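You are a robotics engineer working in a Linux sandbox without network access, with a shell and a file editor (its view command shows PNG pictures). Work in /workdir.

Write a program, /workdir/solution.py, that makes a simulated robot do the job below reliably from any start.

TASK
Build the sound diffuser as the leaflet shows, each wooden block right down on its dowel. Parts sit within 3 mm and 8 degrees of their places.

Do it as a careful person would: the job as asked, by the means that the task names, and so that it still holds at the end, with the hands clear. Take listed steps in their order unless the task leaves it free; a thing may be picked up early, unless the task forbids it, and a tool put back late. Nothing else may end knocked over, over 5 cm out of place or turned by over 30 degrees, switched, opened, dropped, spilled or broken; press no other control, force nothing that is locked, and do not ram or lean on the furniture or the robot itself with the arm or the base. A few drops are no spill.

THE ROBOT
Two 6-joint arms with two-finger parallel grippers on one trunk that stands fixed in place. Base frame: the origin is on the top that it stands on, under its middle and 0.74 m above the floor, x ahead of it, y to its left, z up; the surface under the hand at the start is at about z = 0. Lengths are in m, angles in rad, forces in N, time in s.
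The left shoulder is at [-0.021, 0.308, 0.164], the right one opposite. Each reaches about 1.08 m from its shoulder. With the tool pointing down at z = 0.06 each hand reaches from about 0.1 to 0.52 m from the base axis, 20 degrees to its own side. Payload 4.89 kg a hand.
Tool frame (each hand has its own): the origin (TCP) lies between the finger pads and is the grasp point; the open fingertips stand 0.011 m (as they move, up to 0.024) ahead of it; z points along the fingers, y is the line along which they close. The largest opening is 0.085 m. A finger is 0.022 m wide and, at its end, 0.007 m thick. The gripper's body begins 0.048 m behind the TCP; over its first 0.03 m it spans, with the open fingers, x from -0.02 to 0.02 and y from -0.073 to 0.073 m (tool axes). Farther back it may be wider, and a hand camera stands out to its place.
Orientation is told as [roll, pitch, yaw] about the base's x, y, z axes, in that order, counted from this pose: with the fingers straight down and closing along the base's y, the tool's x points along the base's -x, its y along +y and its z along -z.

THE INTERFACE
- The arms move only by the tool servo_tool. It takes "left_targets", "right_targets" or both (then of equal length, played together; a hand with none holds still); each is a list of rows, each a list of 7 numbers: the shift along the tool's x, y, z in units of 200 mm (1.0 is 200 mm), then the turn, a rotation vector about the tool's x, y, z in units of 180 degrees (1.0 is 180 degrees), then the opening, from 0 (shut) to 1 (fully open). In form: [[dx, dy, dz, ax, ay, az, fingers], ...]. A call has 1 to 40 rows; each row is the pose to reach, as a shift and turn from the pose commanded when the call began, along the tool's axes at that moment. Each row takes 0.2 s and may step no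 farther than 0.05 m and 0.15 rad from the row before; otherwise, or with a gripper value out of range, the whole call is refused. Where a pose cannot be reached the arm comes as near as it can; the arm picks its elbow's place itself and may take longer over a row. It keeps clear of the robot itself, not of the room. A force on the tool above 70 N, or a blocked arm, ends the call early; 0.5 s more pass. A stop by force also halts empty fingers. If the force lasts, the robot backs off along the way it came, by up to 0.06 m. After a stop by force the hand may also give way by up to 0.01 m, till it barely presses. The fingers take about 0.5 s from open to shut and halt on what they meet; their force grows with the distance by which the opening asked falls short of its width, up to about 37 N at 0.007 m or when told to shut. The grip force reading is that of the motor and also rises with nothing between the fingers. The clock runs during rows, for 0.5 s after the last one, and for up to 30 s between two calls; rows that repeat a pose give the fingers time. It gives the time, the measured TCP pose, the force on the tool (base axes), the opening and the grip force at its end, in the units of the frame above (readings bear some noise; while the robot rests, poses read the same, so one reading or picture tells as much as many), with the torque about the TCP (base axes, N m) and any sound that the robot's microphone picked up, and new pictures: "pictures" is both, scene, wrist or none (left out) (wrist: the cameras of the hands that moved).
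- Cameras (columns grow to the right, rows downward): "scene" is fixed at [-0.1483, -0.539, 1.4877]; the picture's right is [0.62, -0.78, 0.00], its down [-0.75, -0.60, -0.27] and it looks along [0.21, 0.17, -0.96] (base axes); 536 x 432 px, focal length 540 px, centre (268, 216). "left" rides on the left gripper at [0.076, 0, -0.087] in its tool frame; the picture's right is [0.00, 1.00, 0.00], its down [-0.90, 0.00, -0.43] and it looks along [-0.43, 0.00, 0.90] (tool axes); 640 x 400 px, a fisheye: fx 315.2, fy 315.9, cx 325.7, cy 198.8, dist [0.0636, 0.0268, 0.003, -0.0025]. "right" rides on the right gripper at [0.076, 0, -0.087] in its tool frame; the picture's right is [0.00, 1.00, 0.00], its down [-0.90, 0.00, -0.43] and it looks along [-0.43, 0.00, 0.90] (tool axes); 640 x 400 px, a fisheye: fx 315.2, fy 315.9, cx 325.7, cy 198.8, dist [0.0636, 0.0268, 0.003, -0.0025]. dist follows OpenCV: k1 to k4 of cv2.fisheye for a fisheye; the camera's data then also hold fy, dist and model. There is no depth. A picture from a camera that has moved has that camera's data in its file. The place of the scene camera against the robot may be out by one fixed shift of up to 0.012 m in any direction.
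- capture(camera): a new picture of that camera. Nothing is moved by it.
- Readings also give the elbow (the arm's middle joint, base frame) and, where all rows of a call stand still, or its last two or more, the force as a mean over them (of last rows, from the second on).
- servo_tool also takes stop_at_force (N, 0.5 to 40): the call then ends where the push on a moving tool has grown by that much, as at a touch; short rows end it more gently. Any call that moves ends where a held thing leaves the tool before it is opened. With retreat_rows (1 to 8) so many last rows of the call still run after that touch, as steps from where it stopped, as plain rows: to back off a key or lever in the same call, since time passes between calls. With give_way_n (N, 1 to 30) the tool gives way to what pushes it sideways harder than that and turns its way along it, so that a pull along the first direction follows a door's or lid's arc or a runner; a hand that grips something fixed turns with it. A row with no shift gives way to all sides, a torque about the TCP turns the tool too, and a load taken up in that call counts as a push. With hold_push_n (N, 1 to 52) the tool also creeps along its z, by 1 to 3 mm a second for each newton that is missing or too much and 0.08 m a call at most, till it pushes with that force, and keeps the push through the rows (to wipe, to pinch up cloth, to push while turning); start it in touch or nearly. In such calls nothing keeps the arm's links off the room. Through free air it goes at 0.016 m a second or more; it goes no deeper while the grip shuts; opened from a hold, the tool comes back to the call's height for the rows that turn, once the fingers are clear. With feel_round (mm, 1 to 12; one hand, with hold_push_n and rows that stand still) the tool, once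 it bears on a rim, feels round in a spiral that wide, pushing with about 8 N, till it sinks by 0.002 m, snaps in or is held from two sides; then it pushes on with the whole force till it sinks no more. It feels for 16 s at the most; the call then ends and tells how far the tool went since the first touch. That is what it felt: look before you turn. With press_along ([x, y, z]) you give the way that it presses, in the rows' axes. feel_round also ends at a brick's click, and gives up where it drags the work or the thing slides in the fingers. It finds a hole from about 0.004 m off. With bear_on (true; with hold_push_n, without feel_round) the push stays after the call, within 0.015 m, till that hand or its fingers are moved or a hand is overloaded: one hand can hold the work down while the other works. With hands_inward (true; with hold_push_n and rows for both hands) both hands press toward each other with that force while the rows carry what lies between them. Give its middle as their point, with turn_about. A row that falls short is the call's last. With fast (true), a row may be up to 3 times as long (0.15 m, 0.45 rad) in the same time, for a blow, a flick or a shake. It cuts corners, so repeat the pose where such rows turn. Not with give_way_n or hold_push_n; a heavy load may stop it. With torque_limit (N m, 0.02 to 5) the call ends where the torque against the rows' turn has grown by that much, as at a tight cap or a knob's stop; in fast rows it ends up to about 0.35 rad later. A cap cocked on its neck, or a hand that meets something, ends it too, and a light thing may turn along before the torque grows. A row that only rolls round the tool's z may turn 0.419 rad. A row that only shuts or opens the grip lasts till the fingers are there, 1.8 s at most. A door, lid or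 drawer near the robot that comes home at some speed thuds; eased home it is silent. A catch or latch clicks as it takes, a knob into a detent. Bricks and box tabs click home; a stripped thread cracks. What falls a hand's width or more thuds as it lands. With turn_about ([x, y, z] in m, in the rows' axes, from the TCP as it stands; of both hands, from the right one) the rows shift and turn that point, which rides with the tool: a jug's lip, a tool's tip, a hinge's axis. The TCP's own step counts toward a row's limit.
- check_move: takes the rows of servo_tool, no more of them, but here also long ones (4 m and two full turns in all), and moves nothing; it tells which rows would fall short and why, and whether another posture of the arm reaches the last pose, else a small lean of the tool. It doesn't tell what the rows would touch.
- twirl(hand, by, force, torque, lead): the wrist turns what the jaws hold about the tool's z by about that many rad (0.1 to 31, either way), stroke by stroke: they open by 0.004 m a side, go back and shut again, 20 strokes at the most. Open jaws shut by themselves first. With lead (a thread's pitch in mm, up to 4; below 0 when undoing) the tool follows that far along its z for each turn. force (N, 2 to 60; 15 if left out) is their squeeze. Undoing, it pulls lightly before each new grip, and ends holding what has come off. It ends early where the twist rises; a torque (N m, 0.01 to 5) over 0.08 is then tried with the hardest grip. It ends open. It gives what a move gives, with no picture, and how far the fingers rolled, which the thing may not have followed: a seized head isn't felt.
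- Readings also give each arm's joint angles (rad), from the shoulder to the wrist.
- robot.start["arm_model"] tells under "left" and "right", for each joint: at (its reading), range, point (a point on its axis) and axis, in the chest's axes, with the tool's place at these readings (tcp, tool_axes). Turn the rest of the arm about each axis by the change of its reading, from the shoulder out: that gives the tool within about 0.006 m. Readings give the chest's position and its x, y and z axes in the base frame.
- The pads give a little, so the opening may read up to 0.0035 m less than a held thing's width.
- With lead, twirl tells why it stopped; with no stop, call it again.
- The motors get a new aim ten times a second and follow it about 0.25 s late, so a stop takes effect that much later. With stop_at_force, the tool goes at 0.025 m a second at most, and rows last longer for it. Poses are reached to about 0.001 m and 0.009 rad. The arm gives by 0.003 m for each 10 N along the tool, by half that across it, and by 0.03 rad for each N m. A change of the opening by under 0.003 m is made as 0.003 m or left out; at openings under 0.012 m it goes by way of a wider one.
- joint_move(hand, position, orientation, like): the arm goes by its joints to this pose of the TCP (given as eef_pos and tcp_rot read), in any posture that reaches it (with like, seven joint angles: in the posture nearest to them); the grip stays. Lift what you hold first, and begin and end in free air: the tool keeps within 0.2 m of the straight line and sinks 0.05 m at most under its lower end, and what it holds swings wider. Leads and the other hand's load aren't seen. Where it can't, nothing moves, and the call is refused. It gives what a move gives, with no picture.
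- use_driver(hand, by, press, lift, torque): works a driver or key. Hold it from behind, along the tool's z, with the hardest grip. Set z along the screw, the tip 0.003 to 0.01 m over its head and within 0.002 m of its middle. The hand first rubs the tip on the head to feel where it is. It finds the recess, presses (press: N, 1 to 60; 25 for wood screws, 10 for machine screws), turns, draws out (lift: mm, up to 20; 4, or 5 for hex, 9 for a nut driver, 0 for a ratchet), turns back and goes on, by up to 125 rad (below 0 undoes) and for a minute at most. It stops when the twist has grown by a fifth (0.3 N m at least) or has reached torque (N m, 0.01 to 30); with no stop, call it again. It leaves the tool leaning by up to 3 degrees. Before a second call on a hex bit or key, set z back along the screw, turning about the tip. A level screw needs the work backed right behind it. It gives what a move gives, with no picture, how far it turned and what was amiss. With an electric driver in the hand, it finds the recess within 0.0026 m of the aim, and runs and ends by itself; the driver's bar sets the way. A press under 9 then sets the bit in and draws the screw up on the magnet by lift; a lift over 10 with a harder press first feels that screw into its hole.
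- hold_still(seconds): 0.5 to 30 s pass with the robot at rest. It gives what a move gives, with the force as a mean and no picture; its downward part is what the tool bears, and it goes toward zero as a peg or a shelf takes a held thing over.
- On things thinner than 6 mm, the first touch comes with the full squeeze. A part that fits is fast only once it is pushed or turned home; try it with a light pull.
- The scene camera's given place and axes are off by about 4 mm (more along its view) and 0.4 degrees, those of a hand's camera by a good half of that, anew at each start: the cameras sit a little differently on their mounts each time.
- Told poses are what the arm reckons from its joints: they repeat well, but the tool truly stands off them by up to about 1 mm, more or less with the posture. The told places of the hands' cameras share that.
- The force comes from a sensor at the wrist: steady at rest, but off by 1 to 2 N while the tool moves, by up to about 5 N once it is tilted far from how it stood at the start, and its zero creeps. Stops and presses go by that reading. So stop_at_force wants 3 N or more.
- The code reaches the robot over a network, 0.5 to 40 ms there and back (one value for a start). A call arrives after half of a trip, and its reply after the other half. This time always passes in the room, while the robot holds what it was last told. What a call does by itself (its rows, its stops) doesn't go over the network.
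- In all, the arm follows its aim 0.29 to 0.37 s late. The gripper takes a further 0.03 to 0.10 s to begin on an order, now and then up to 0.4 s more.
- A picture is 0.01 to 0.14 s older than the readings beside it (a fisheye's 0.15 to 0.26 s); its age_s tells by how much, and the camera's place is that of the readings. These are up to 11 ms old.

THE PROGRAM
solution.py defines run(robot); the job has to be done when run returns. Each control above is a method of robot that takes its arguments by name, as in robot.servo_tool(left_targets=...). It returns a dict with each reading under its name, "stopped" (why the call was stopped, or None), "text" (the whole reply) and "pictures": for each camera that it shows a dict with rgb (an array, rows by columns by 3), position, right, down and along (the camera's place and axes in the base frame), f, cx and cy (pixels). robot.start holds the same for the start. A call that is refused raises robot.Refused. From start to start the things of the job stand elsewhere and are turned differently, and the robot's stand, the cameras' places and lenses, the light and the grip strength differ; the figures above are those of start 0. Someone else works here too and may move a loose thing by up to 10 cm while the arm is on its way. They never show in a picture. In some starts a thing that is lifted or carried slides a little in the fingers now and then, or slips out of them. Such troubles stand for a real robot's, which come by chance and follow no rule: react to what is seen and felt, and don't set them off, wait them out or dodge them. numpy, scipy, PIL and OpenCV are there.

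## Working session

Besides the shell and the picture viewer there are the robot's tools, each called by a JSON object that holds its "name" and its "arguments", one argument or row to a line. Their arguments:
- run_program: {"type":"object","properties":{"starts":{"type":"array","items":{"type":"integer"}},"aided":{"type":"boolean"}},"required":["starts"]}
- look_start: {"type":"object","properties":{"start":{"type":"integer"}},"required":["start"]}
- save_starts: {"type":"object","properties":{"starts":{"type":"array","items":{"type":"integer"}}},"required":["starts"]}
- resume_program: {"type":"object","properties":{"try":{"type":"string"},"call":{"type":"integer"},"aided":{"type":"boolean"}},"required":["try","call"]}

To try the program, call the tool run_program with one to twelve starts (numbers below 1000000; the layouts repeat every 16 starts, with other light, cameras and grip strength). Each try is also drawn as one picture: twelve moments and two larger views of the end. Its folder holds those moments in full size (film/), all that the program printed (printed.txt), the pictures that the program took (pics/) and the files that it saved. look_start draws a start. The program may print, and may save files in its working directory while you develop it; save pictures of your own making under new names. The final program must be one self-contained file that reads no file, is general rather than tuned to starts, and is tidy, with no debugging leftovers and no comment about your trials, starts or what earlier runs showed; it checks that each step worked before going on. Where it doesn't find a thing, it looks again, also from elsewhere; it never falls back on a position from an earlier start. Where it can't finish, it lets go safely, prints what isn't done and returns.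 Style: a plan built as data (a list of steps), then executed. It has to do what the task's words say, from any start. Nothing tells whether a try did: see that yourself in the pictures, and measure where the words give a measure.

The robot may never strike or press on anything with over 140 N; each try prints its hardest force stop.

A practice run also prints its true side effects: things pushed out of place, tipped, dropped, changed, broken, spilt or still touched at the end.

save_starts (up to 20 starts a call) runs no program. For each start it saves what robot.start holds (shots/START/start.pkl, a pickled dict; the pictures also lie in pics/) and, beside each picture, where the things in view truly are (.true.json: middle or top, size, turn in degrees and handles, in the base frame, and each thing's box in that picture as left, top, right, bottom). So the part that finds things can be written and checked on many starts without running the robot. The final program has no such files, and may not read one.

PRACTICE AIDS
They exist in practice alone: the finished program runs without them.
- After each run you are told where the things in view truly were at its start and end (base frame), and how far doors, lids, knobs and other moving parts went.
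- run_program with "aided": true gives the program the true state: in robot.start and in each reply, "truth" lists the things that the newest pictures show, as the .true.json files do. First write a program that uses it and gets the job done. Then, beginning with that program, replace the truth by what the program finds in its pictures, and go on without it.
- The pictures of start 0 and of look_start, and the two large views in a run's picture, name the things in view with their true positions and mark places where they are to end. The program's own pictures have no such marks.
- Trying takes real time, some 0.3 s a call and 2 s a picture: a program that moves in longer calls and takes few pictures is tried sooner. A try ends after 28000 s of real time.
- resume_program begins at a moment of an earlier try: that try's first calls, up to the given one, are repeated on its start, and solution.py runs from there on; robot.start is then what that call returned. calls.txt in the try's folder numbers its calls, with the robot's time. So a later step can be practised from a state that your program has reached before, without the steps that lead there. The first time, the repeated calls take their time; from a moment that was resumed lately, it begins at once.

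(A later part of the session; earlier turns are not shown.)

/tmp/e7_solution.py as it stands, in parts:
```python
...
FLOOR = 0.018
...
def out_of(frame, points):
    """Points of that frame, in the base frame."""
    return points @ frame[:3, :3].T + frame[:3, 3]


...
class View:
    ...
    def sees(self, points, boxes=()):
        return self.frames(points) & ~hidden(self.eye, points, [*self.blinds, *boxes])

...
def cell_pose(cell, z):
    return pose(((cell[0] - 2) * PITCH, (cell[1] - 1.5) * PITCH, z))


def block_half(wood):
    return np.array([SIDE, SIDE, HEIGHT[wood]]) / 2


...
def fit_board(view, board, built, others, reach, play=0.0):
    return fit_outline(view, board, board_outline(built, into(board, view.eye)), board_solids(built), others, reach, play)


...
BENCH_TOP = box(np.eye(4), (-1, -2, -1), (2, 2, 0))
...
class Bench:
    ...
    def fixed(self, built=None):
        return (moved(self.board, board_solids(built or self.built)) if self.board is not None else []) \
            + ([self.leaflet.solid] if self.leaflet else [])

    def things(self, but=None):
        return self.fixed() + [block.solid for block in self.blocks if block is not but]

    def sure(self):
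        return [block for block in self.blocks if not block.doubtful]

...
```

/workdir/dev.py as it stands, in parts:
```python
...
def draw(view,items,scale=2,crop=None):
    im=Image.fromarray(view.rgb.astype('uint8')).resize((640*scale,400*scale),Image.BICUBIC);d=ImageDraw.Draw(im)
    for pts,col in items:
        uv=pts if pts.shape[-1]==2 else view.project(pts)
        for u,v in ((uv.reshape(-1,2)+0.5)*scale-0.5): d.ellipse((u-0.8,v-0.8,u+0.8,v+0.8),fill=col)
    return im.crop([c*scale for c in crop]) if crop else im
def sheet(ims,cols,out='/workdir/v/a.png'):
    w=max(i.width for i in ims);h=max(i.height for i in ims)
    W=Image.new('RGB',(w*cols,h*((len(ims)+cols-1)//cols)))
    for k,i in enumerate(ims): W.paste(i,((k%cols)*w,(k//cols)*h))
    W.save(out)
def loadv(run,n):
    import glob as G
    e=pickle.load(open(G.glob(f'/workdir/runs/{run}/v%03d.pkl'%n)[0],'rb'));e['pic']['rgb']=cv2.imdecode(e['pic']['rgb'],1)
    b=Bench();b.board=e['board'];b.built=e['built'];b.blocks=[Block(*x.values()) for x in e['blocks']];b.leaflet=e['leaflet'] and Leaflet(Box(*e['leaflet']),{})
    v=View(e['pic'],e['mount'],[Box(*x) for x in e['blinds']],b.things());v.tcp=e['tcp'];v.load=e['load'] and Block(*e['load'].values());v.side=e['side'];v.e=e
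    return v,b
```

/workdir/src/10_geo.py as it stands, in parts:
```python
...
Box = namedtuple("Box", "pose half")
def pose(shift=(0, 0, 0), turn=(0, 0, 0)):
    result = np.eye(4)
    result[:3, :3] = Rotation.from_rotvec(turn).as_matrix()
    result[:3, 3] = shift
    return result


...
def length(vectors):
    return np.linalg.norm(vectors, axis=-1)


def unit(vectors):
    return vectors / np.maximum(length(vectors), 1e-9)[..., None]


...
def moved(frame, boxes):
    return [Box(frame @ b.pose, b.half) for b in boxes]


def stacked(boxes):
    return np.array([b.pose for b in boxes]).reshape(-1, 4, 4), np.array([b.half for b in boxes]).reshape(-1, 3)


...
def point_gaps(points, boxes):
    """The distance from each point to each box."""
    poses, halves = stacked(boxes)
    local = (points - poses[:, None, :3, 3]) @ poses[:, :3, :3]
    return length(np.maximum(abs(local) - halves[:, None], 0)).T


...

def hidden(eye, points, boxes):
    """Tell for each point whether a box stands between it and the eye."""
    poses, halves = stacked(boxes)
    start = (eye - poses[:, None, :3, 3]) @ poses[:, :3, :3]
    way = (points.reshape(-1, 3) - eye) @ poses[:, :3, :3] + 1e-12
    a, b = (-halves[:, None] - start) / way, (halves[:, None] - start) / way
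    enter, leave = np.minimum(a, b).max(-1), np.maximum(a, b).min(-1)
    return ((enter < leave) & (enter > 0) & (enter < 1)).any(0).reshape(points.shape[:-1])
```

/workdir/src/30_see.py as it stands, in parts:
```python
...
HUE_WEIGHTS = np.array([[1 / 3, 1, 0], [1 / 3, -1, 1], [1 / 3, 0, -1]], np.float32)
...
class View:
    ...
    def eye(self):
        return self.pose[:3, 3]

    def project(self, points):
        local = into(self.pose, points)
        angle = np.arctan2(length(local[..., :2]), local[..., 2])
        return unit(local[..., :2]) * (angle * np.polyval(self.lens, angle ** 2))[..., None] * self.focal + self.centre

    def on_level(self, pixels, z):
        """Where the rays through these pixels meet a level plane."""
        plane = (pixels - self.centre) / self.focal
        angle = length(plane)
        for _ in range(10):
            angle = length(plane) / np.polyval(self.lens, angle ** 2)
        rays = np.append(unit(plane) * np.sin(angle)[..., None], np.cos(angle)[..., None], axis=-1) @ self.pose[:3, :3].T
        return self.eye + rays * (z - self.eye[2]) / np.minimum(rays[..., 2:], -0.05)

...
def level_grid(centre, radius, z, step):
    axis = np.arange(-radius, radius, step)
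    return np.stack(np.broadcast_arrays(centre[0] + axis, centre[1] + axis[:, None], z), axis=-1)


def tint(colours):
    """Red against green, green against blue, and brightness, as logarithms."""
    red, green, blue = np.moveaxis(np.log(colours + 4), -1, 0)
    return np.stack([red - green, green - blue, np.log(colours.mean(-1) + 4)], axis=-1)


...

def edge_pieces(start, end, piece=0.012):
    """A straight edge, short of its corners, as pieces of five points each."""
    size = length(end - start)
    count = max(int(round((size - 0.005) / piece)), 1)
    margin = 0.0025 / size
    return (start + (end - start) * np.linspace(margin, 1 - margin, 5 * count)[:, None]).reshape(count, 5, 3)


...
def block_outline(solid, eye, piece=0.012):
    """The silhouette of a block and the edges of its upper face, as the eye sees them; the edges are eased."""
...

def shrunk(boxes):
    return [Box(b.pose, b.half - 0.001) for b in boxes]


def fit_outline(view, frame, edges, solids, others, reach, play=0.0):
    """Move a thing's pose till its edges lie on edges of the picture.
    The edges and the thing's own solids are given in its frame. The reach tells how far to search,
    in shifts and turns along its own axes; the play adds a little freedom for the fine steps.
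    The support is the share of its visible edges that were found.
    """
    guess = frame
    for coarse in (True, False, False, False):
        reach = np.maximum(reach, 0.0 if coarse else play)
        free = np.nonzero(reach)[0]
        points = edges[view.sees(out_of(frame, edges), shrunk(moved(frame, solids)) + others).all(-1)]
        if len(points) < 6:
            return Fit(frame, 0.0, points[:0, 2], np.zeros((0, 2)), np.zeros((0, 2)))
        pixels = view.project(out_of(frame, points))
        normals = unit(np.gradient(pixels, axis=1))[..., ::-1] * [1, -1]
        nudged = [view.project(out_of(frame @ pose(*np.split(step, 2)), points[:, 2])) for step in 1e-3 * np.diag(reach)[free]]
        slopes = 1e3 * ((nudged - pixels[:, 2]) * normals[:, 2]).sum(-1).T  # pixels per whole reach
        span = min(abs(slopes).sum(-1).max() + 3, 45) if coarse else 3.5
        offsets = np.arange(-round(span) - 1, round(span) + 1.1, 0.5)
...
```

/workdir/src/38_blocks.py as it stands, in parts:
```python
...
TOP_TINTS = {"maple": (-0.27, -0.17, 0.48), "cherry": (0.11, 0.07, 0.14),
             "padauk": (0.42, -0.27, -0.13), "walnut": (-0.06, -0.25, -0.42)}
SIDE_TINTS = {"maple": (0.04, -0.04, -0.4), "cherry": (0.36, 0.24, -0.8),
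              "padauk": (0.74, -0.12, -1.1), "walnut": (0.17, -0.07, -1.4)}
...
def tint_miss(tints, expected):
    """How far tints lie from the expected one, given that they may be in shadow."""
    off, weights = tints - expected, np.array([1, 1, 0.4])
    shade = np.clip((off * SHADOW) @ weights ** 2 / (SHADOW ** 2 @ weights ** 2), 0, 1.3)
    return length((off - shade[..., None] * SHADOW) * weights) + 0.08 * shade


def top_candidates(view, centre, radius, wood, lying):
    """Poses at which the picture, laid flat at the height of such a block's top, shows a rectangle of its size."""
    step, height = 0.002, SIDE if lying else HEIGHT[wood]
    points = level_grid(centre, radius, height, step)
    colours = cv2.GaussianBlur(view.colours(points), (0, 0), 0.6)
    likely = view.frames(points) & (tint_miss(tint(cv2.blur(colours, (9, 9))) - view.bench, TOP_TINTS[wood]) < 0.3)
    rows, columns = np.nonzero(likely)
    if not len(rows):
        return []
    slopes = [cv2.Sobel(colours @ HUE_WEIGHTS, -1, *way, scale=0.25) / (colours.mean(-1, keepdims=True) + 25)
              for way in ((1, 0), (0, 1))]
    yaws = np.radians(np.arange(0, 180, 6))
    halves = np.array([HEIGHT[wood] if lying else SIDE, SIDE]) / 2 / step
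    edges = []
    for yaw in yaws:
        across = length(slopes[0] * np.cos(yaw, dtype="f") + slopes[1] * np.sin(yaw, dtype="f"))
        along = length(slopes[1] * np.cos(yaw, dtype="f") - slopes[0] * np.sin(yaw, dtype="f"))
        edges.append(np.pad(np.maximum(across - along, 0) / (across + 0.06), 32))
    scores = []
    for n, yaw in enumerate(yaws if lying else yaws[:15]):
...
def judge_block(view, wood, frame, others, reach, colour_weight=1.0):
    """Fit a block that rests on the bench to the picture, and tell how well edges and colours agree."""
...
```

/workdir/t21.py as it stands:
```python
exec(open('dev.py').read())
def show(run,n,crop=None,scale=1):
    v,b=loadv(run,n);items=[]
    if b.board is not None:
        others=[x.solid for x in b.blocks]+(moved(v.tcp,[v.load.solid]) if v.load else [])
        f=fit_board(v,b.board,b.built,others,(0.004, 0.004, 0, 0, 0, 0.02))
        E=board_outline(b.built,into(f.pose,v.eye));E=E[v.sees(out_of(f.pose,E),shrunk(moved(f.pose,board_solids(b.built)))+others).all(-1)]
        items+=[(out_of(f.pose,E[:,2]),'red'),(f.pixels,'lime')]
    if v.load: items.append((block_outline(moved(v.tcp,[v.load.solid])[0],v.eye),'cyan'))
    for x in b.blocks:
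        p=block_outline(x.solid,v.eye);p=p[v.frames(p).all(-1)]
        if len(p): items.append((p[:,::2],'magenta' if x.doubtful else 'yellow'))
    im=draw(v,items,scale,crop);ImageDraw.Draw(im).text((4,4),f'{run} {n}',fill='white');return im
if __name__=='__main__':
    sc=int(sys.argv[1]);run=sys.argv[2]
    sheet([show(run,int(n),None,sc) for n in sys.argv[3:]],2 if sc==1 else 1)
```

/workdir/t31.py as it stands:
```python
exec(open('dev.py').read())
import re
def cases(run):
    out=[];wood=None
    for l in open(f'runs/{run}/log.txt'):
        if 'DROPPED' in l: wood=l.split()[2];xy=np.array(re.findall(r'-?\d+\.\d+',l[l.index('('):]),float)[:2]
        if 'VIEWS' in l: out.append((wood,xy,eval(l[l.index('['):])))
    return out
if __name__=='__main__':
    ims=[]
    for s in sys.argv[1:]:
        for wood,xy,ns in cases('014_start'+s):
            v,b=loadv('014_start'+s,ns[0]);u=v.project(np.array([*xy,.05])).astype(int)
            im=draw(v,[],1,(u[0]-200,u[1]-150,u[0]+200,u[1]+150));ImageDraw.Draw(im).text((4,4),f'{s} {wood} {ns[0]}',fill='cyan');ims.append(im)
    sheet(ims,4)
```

View /workdir/v/a.png

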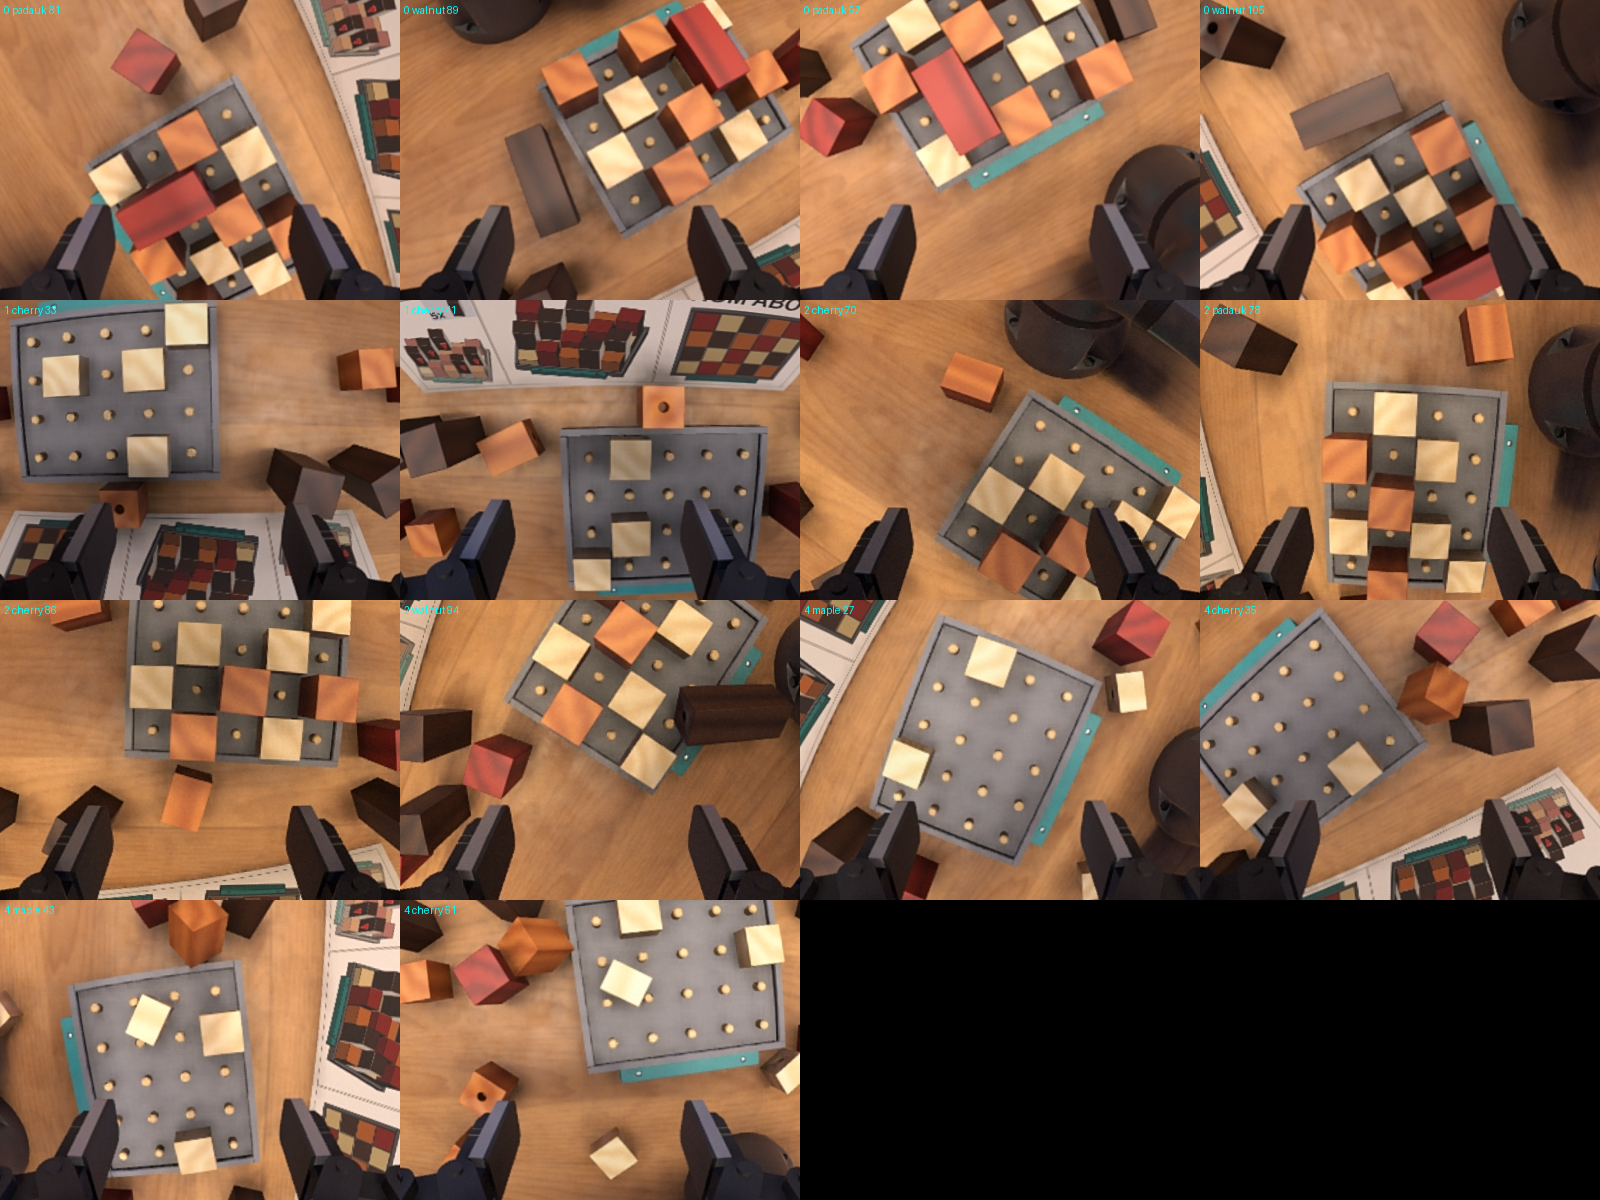

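```bash
cd /workdir
cp -r src /tmp/src_before_fallen
cat > src/39_fallen.py <<'E'
# ------------------------------------------------------------------ fallen blocks

FACES = np.concatenate([np.eye(3), -np.eye(3)])
FACE_SPOTS = np.array([[np.roll([sign, a, b], axis) for a, b in product((-0.7, 0, 0.7), repeat=2)]
                       for sign in (1, -1) for axis in range(3)])
EDGE_FACES = np.array([(a, b) for a in range(6) for b in range(a) if a - b != 3])
EDGE_SPOTS = np.array([FACES[a] + FACES[b] + np.outer(np.linspace(-0.8, 0.8, 4), np.cross(FACES[a], FACES[b]))
                       for a, b in EDGE_FACES])


class Clues:
    """What one picture tells about a block of this wood that is not among the known things."""

    def __init__(self, view, wood, known):
        self.view, self.half = view, block_half(wood)
        pixels = np.moveaxis(np.indices(view.rgb.shape[:2])[::-1], 0, -1)
        rays = view.rays(pixels[::2, ::2])
        depth = ray_depths(view.eye, rays, view.blinds + grown(known + [BENCH_TOP], 0.002))
        self.depth = np.pad(depth.repeat(2, axis=0).repeat(2, axis=1)[1:-1, 1:-1], 1)
        colours = cv2.GaussianBlur(view.rgb, (0, 0), 0.8)
        tints = tint(colours) - view.bench
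        misses = [tint_miss(tints, shade) for shade in np.linspace(SIDE_TINTS[wood], TOP_TINTS[wood], 3)]
        misses = np.stack([np.min(misses[:2], axis=0), np.min(misses, axis=0), misses[2]], axis=-1)
        self.likeness = np.clip((np.minimum(tint_miss(tints, 0), 0.3)[..., None] - misses) / 0.1, -1, 1)
        across, down = colour_slopes(colours)
        edges = ((across + 1j * down) ** 2).sum(-1) / ((across ** 2 + down ** 2).sum(-1) + 0.06 ** 2)
        self.edges = [ndimage.gaussian_filter(edges, blur) * np.hypot(1, 0.7 * blur) for blur in (4, 2, 1)]

    def find(self, points):
        """Where the points fall in the picture, and whether no known thing hides them."""
        pixels = self.view.project(points)
        column, row = np.moveaxis(np.clip(np.rint(pixels).astype(int), 0, np.array(self.depth.shape[::-1]) - 1), -1, 0)
        return pixels, (row, column), length(points - self.view.eye) < self.depth[row, column]

    def middles(self, points):
        """How much each point looks like the middle of such a block."""
        _, at, shown = self.find(points)
        open_view = self.depth > 0.15
        return cv2.GaussianBlur(self.likeness[..., 1] * open_view, (0, 0), 8)[at] * shown

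    def scores(self, middles, turns, stage):
        """How well each pose of the block agrees with the colours and the edges; later stages are sharper."""
        def placed(spots):
            return (spots.reshape(-1, 3) * self.half @ turns.transpose(0, 2, 1) + middles[:, None]).reshape(-1, *spots.shape)

        normals = FACES @ turns.transpose(0, 2, 1)
        facing = (unit(self.view.eye - placed(FACES)) * normals).sum(-1)
        _, at, shown = self.find(placed(FACE_SPOTS))
        shade = np.digitize(normals[..., 2], (0.3, 0.97))[..., None]
        colour = ((self.likeness[(*at, shade)] * shown).mean(-1) * np.maximum(facing, 0)).sum(-1)
        pixels, at, shown = self.find(placed(EDGE_SPOTS))
        along = unit(pixels[:, :, -1] - pixels[:, :, 0]) @ [1, -1j]
        edges = -(self.edges[stage][at] * along[..., None] ** 2).real
        return 0.4 * colour + (((edges - 0.2) * shown).mean(-1) * (facing[:, EDGE_FACES].max(-1) > 0.05)).sum(-1) / 6


def best_pose(clues, seed, chance):
    """Breed poses round the seed; return the one that agrees best with all pictures."""
    middles, turns = seed + chance.normal(0, 0.008, (5000, 3)), Rotation.random(5000, chance)
    for step in range(15):
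        scores = sum(clue.scores(middles, turns.as_matrix(), step // 5) for clue in clues)
        best = np.argsort(-scores)[:int(200 * 0.8 ** step)]
        parents = np.resize(best, 1000)
        spread = 0.85 ** step * chance.random((1000, 1)) * (np.arange(1000) >= len(best))[:, None]
        middles = middles[parents] + 0.008 * spread * chance.normal(size=(1000, 3))
        turns = Rotation.from_rotvec(0.3 * spread * chance.normal(size=(1000, 3))) * turns[parents]
    return pose(middles[0], turns[0].as_rotvec()), scores.max()


def fallen_candidates(views, wood, known):
    clues, chance = [Clues(view, wood, known) for view in views], np.random.default_rng(0)
    centre = np.mean([view.on_level(view.centre, 0.03) for view in views], axis=0)
    points = np.array([level_grid(centre, 0.4, z, 0.008) for z in np.arange(0.018, 0.18, 0.008)])
    worth = sum(clue.middles(points) for clue in clues)
    peaks = (worth == ndimage.maximum_filter(worth, 5)) & (worth > 0.5)
    seeds = points[peaks][np.argsort(-worth[peaks])]
    seeds = seeds[point_gaps(seeds, known).min(axis=1) > 0.008]
    return [(seed, *best_pose(clues, seed, chance)) for seed in seeds[:5]]
E
python3 - <<'E'
import re
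p='/workdir/src/10_geo.py';s=open(p).read()
old=s[s.index('def hidden(eye'):]
new='''def ray_depths(eye, rays, boxes):
    """How many times each ray fits between the eye and the first box that it meets."""
    poses, halves = stacked(boxes)
    start = (eye - poses[:, None, :3, 3]) @ poses[:, :3, :3]
    way = rays.reshape(-1, 3) @ poses[:, :3, :3] + 1e-12
    a, b = (-halves[:, None] - start) / way, (halves[:, None] - start) / way
    enter, leave = np.minimum(a, b).max(-1), np.maximum(a, b).min(-1)
    return np.where((enter < leave) & (enter > 0), enter, np.inf).min(0, initial=np.inf).reshape(rays.shape[:-1])


def hidden(eye, points, boxes):
    """Tell for each point whether a box stands between it and the eye."""
    return ray_depths(eye, points - eye, boxes) < 1


'''
s=s.replace(old,new)
s=s.replace('''def stacked(boxes):''','''def grown(boxes, by):
    return [Box(b.pose, b.half + by) for b in boxes]


def stacked(boxes):''')
open(p,'w').write(s)
p='/workdir/src/30_see.py';s=open(p).read()
s=s.replace('''    def on_level(self, pixels, z):
        """Where the rays through these pixels meet a level plane."""
        plane''','''    def rays(self, pixels):
        plane''')
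s=s.replace('''        rays = np.append(unit(plane) * np.sin(angle)[..., None], np.cos(angle)[..., None], axis=-1) @ self.pose[:3, :3].T
''','''        return np.append(unit(plane) * np.sin(angle)[..., None], np.cos(angle)[..., None], axis=-1) @ self.pose[:3, :3].T

    def on_level(self, pixels, z):
        """Where the rays through these pixels meet a level plane."""
        rays = self.rays(pixels)
''')
s=s.replace('''def shrunk(boxes):
    return [Box(b.pose, b.half - 0.001) for b in boxes]


''','').replace('shrunk(moved(frame, solids))','grown(moved(frame, solids), -0.001)')
s=s.replace('''def edge_pieces(''','''def colour_slopes(colours):
    """The contrast across each pixel, to the right and downward."""
    return [cv2.Sobel(colours @ HUE_WEIGHTS, -1, *way, scale=0.25) / (colours.mean(-1, keepdims=True) + 25)
            for way in ((1, 0), (0, 1))]


def edge_pieces(''')
open(p,'w').write(s)
p='/workdir/src/38_blocks.py';s=open(p).read()
s=s.replace('''    slopes = [cv2.Sobel(colours @ HUE_WEIGHTS, -1, *way, scale=0.25) / (colours.mean(-1, keepdims=True) + 25)
              for way in ((1, 0), (0, 1))]
''','''    slopes = colour_slopes(colours)
''')
open(p,'w').write(s)
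E
grep -n on_level src/*.py | head; sed -i 's/shrunk(moved(f.pose,board_solids(b.built)))/grown(moved(f.pose,board_solids(b.built)),-.001)/' t21.py
cat > t32.py <<'E'
exec(open('t31.py').read().split("if __name__")[0])
def prep(s,ns):
    vs=[loadv('014_start'+s,n) for n in ns];b=vs[0][1];vs=[v for v,_ in vs]
    for v in vs:
        f=fit_board(v,b.board,b.built,[x.solid for x in b.blocks],(0.008,0.008,0,0,0,0.05))
        if f.support>.55: b.board=f.pose
        for x in b.sure():
            seen=judge_block(v,x.wood,x.pose,b.fixed()+[o.solid for o in b.sure() if o is not x],.005,.4)
            if seen.distance<.33:
                x.doubtful=seen.merit<.45
                if not x.doubtful: x.pose=seen.pose
    return vs,b
if __name__=='__main__':
  ims=[]
  for s in sys.argv[2:]:
    for wood,xy,ns in cases('014_start'+s):
        vs,b=prep(s,ns[:4]);t=time.time()
        C=fallen_candidates(vs,wood,b.fixed()+[x.solid for x in b.sure()])
        C.sort(key=lambda c:-c[2])
        print(s,wood,ns[0],'t%.0f'%(time.time()-t),'doubt',''.join(x.wood[0] for x in b.blocks if x.doubtful),' | '.join('%s z%.2f %.2f'%(c[1][:3,3].round(3),abs(c[1][2,2]),c[2]) for c in C[:3]),flush=True)
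        if not C: continue
        for v in (vs[0],vs[2]):
            u=v.project(C[0][1][:3,3]).astype(int)
            im=draw(v,[(block_outline(Box(c[1],block_half(wood)),v.eye)[:,::2],col) for c,col in zip(C[:2],('lime','blue'))],1,(u[0]-100,u[1]-100,u[0]+100,u[1]+100));ImageDraw.Draw(im).text((4,4),f'{s} {wood} {ns[0]}',fill='cyan');ims.append(im)
  sheet(ims,8,'v/%s.png'%sys.argv[1])
E
export OMP_NUM_THREADS=1; python3 t32.py a 0 1 2 4 > o0 2>&1 & python3 t32.py b 6 7 9 12 > o1 2>&1; wait; cat o0 o1
```

```text
src/30_see.py:40:    def on_level(self, pixels, z):
src/39_fallen.py:72:    centre = np.mean([view.on_level(view.centre, 0.03) for view in views], axis=0)
0 padauk 81 t11 doubt w [ 0.28  -0.278  0.067] z0.00 4.60 | [ 0.332 -0.162  0.043] z1.00 3.84 | [ 0.532 -0.324  0.05 ] z0.56 0.84
0 walnut 89 t9 doubt  [ 0.305 -0.476  0.019] z0.00 5.05 | [ 0.306 -0.475  0.022] z0.01 4.99 | [ 0.404 -0.523  0.056] z1.00 4.64
0 padauk 97 t10 doubt  [ 0.28  -0.282  0.067] z0.02 4.63 | [ 0.28  -0.281  0.067] z0.02 4.63 | [ 0.004 -0.145  0.023] z0.02 4.37
0 walnut 105 t9 doubt w [ 0.352 -0.587  0.056] z1.00 5.41 | [ 0.305 -0.473  0.022] z0.03 4.86 | [ 0.115 -0.42   0.107] z0.57 1.50
1 cherry 33 t10 doubt  [ 0.388 -0.062  0.025] z1.00 3.76 | [ 0.452 -0.109  0.087] z0.34 1.29 | [ 0.329 -0.305  0.064] z0.38 1.22
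1 cherry 41 t9 doubt w [0.344 0.091 0.022] z0.01 4.58 | [ 0.386 -0.062  0.027] z1.00 4.30 | [0.353 0.15  0.076] z1.00 2.77
2 cherry 70 t10 doubt  [ 0.191 -0.469  0.023] z0.01 5.21 | [ 0.323 -0.348  0.05 ] z1.00 2.54 | [ 0.287 -0.305  0.048] z1.00 2.20
2 padauk 78 t9 doubt  [0.269 0.019 0.07 ] z0.60 0.73 | [ 0.285 -0.599  0.126] z0.34 0.65 | [ 0.296 -0.572  0.144] z0.42 0.56
2 cherry 86 t10 doubt  [ 0.396 -0.358  0.023] z0.00 4.76 | [ 0.192 -0.469  0.023] z0.02 3.99 | [ 0.327 -0.351  0.057] z0.12 2.35
2 walnut 94 t10 doubt  [ 0.161 -0.301  0.05 ] z0.15 4.68 | [ 0.087 -0.346  0.016] z0.55 2.24 | [ 0.09  -0.345  0.06 ] z0.39 1.85
4 maple 27 t10 doubt  [ 0.263 -0.253  0.036] z0.64 2.80 | [ 0.273 -0.349  0.034] z0.34 2.53 | [ 0.302 -0.251  0.038] z0.42 2.43
4 cherry 35 t9 doubt wp [ 0.359 -0.173  0.038] z0.86 5.82 | [ 0.406 -0.147  0.033] z0.97 3.09 | [ 0.337 -0.05   0.045] z0.22 1.68
4 maple 43 t10 doubt w [ 0.307 -0.404  0.03 ] z0.47 3.02 | [ 0.382 -0.325  0.034] z0.65 3.00 | [ 0.263 -0.29   0.038] z0.44 2.76
4 cherry 51 t9 doubt p [ 0.352 -0.174  0.038] z0.85 4.81 | [ 0.204 -0.115  0.03 ] z1.00 4.09 | [ 0.357 -0.183  0.111] z0.56 0.75
6 maple 35 t9 doubt  [ 0.234 -0.025  0.042] z0.97 3.41 | [ 0.247 -0.129  0.051] z0.49 3.08 | [ 0.319 -0.066  0.036] z0.55 2.92
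6 padauk 43 t10 doubt  [ 0.289 -0.273  0.043] z1.00 5.13 | [ 0.403 -0.161  0.037] z0.42 4.99 | [0.288 0.101 0.047] z1.00 1.67
6 cherry 51 t9 doubt  [ 0.235 -0.006  0.067] z0.02 4.87 | [0.306 0.346 0.033] z1.00 1.81 | [ 0.275 -0.185  0.183] z0.91 0.55
6 padauk 59 t10 doubt  [0.131 0.088 0.043] z1.00 4.66 | [ 0.404 -0.161  0.036] z0.48 3.71 | [0.287 0.102 0.043] z1.00 3.52
7 walnut 91 t10 doubt  [ 0.404 -0.182  0.06 ] z0.67 3.78 | [ 0.066 -0.323  0.062] z0.52 1.15 | [ 0.139 -0.34   0.124] z0.84 1.09
7 walnut 99 t9 doubt  [ 0.358 -0.15   0.103] z0.18 4.13 | [ 0.358 -0.15   0.103] z0.18 4.10 | [ 0.404 -0.184  0.06 ] z0.69 2.93
7 walnut 107 t10 doubt  [ 0.313 -0.208  0.116] z0.01 4.71 | [ 0.313 -0.208  0.117] z0.01 4.71 | [ 0.374 -0.205  0.087] z0.60 1.82
7 walnut 115 t11 doubt  [ 0.361 -0.153  0.094] z0.18 4.43 | [ 0.311 -0.207  0.108] z0.30 2.59 | [ 0.364 -0.181  0.126] z0.39 2.31
9 walnut 105 t10 doubt  [ 0.123 -0.381  0.057] z0.76 1.58 | [ 0.123 -0.385  0.055] z0.69 1.55 | [ 0.102 -0.396  0.053] z0.53 1.27
9 walnut 113 t10 doubt  [ 0.302 -0.457  0.054] z0.79 5.19 | [ 0.109 -0.422  0.055] z0.57 1.42 | [ 0.127 -0.415  0.079] z0.56 1.30
9 walnut 121 t9 doubt w [ 0.243 -0.144  0.023] z0.01 5.43 | [ 0.243 -0.144  0.023] z0.00 5.39 | [ 0.079 -0.197  0.023] z0.01 4.26
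9 walnut 129 t10 doubt ww [ 0.399 -0.586  0.055] z1.00 5.53 | [ 0.399 -0.586  0.051] z1.00 5.35 | [ 0.301 -0.457  0.053] z0.81 2.52
12 cherry 57 t9 doubt  [0.218 0.04  0.031] z1.00 2.83 | [ 0.322 -0.07   0.031] z1.00 2.32 | [ 0.29  -0.057  0.143] z0.36 0.35
12 padauk 65 t9 doubt w [ 0.312 -0.113  0.024] z0.03 4.09 | [ 0.221 -0.594  0.047] z1.00 2.02 | [ 0.339 -0.071  0.14 ] z0.65 0.69
12 cherry 73 t9 doubt  [ 0.315 -0.044  0.033] z1.00 2.77 | [ 0.389 -0.223  0.039] z0.90 2.41 | [-0.037 -0.219  0.026] z0.30 2.27
12 padauk 81 t9 doubt  [ 0.327 -0.441  0.022] z0.00 4.96 | [ 0.314 -0.112  0.025] z0.03 3.68 | [ 0.243 -0.566  0.094] z0.50 1.32
```

View /workdir/v/a.png

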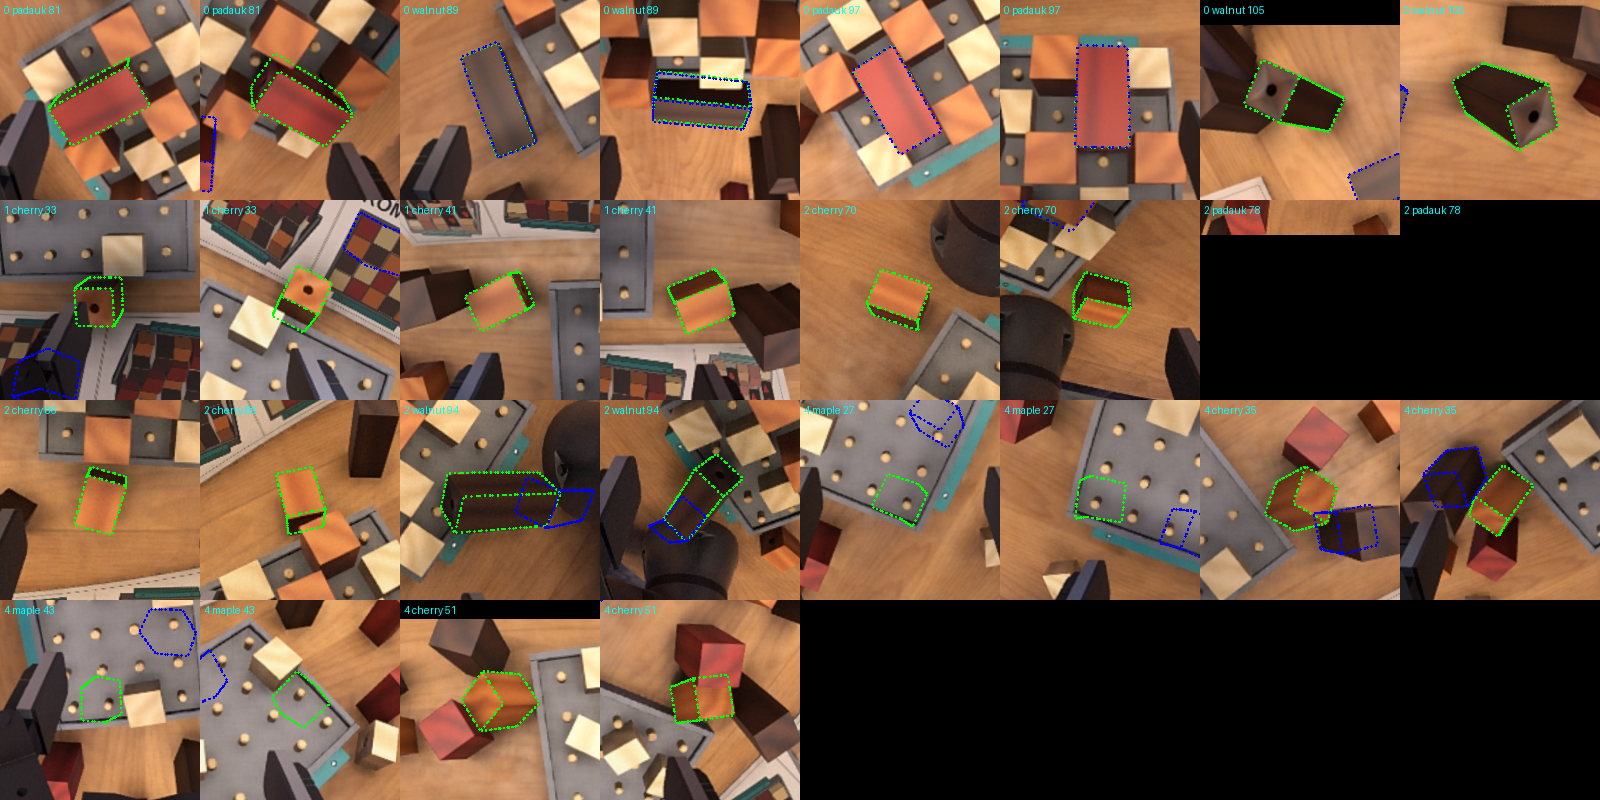

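View /workdir/v/b.png

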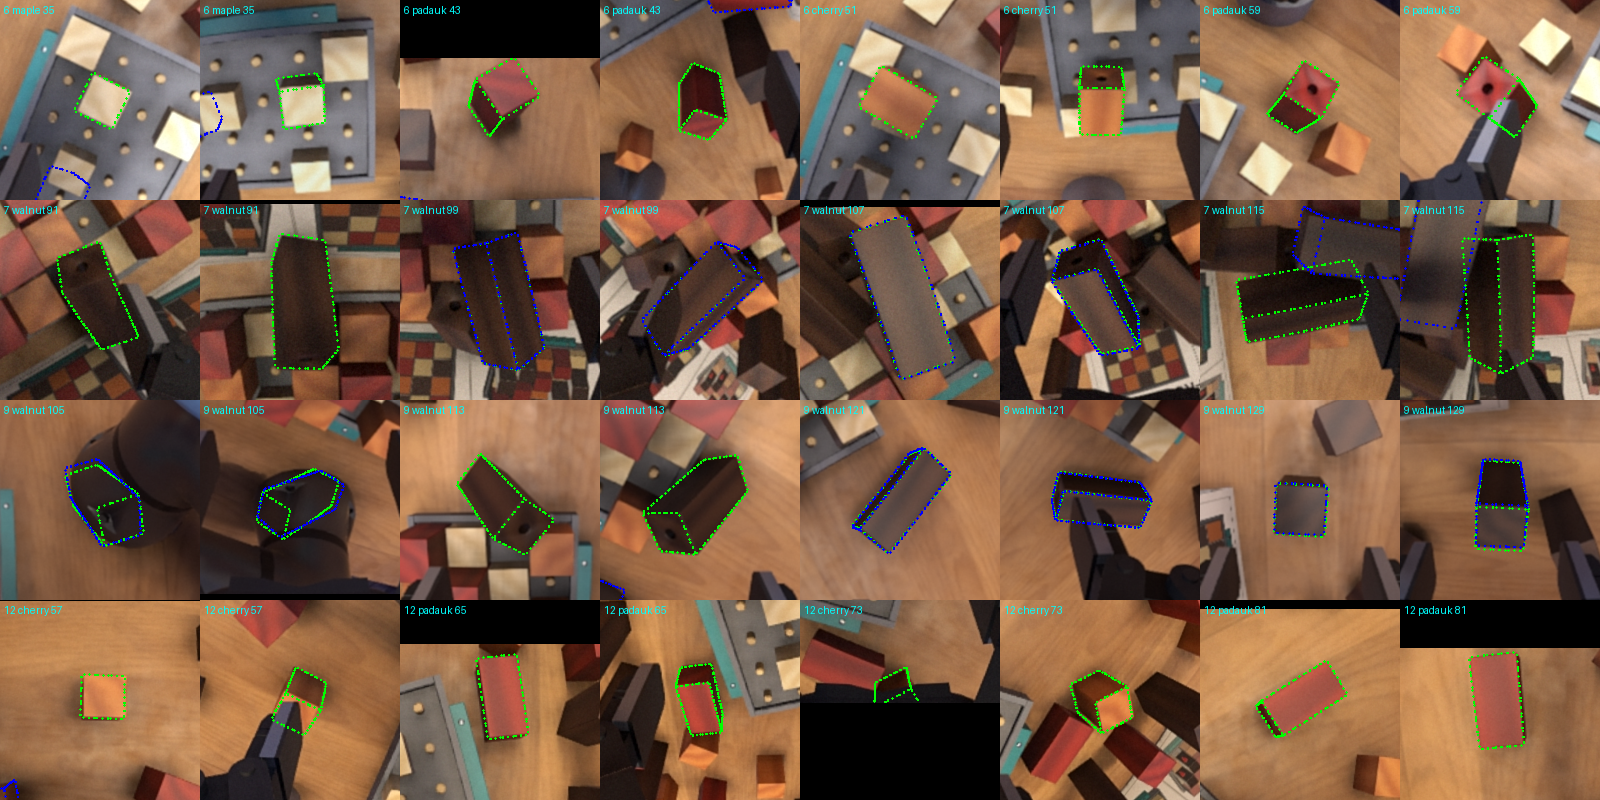

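```bash
cd /workdir; cat > t33.py <<'E'
exec(open('t31.py').read().split("if __name__")[0])
for s in '0 1 2 4 6 7 9 12'.split():
    T=[]
    for n in range(2,6):
        v,b=loadv('014_start'+s,n)
        pts=out_of(b.board,np.array([cell_pose((c+.5,r+.5),FLOOR)[:3,3] for c in range(4) for r in range(3)]))
        ok=v.sees(pts);T.append(v.tints(pts[ok]))
    T=np.concatenate(T);print(s,np.percentile(T,[10,50,90],axis=0).round(2).tolist(),np.median(tint_miss(T,TOP_TINTS['maple'])).round(2))
E
python3 t33.py
```

```text
0 [[-0.39, -0.43, 0.05], [-0.31, -0.41, 0.14], [-0.31, -0.4, 0.28]] 0.17
1 [[-0.32, -0.45, -0.3], [-0.31, -0.4, 0.0], [-0.3, -0.35, 0.15]] 0.14
2 [[-0.32, -0.47, -0.18], [-0.31, -0.43, 0.1], [-0.3, -0.4, 0.19]] 0.18
4 [[-0.32, -0.44, -0.12], [-0.31, -0.41, 0.15], [-0.29, -0.4, 0.26]] 0.17
6 [[-0.32, -0.46, -0.23], [-0.31, -0.41, -0.0], [-0.3, -0.36, 0.18]] 0.16
7 [[-0.33, -0.44, -0.15], [-0.32, -0.39, 0.14], [-0.31, -0.33, 0.32]] 0.15
9 [[-0.4, -0.41, 0.06], [-0.32, -0.38, 0.23], [-0.31, -0.37, 0.35]] 0.15Traceback (most recent call last):
  File "/workdir/t33.py", line 7, in <module>
    ok=v.sees(pts);T.append(v.tints(pts[ok]))
                            ~~~~~~~^^^^^^^^^
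  File "/workdir/src/30_see.py", line 63, in tints
    return tint(self.colours(points)) - self.bench
                ~~~~~~~~~~~~^^^^^^^^
  File "/workdir/src/30_see.py", line 59, in colours
    return self.sample(self.project(points))
           ~~~~~~~~~~~^^^^^^^^^^^^^^^^^^^^^^
  File "/workdir/src/30_see.py", line 54, in sample
    grid = pixels.reshape(len(pixels), -1, 2).astype(np.float32)
           ~~~~~~~~~~~~~~^^^^^^^^^^^^^^^^^^^^
ValueError: cannot reshape array of size 0 into shape (0,newaxis,2)
```

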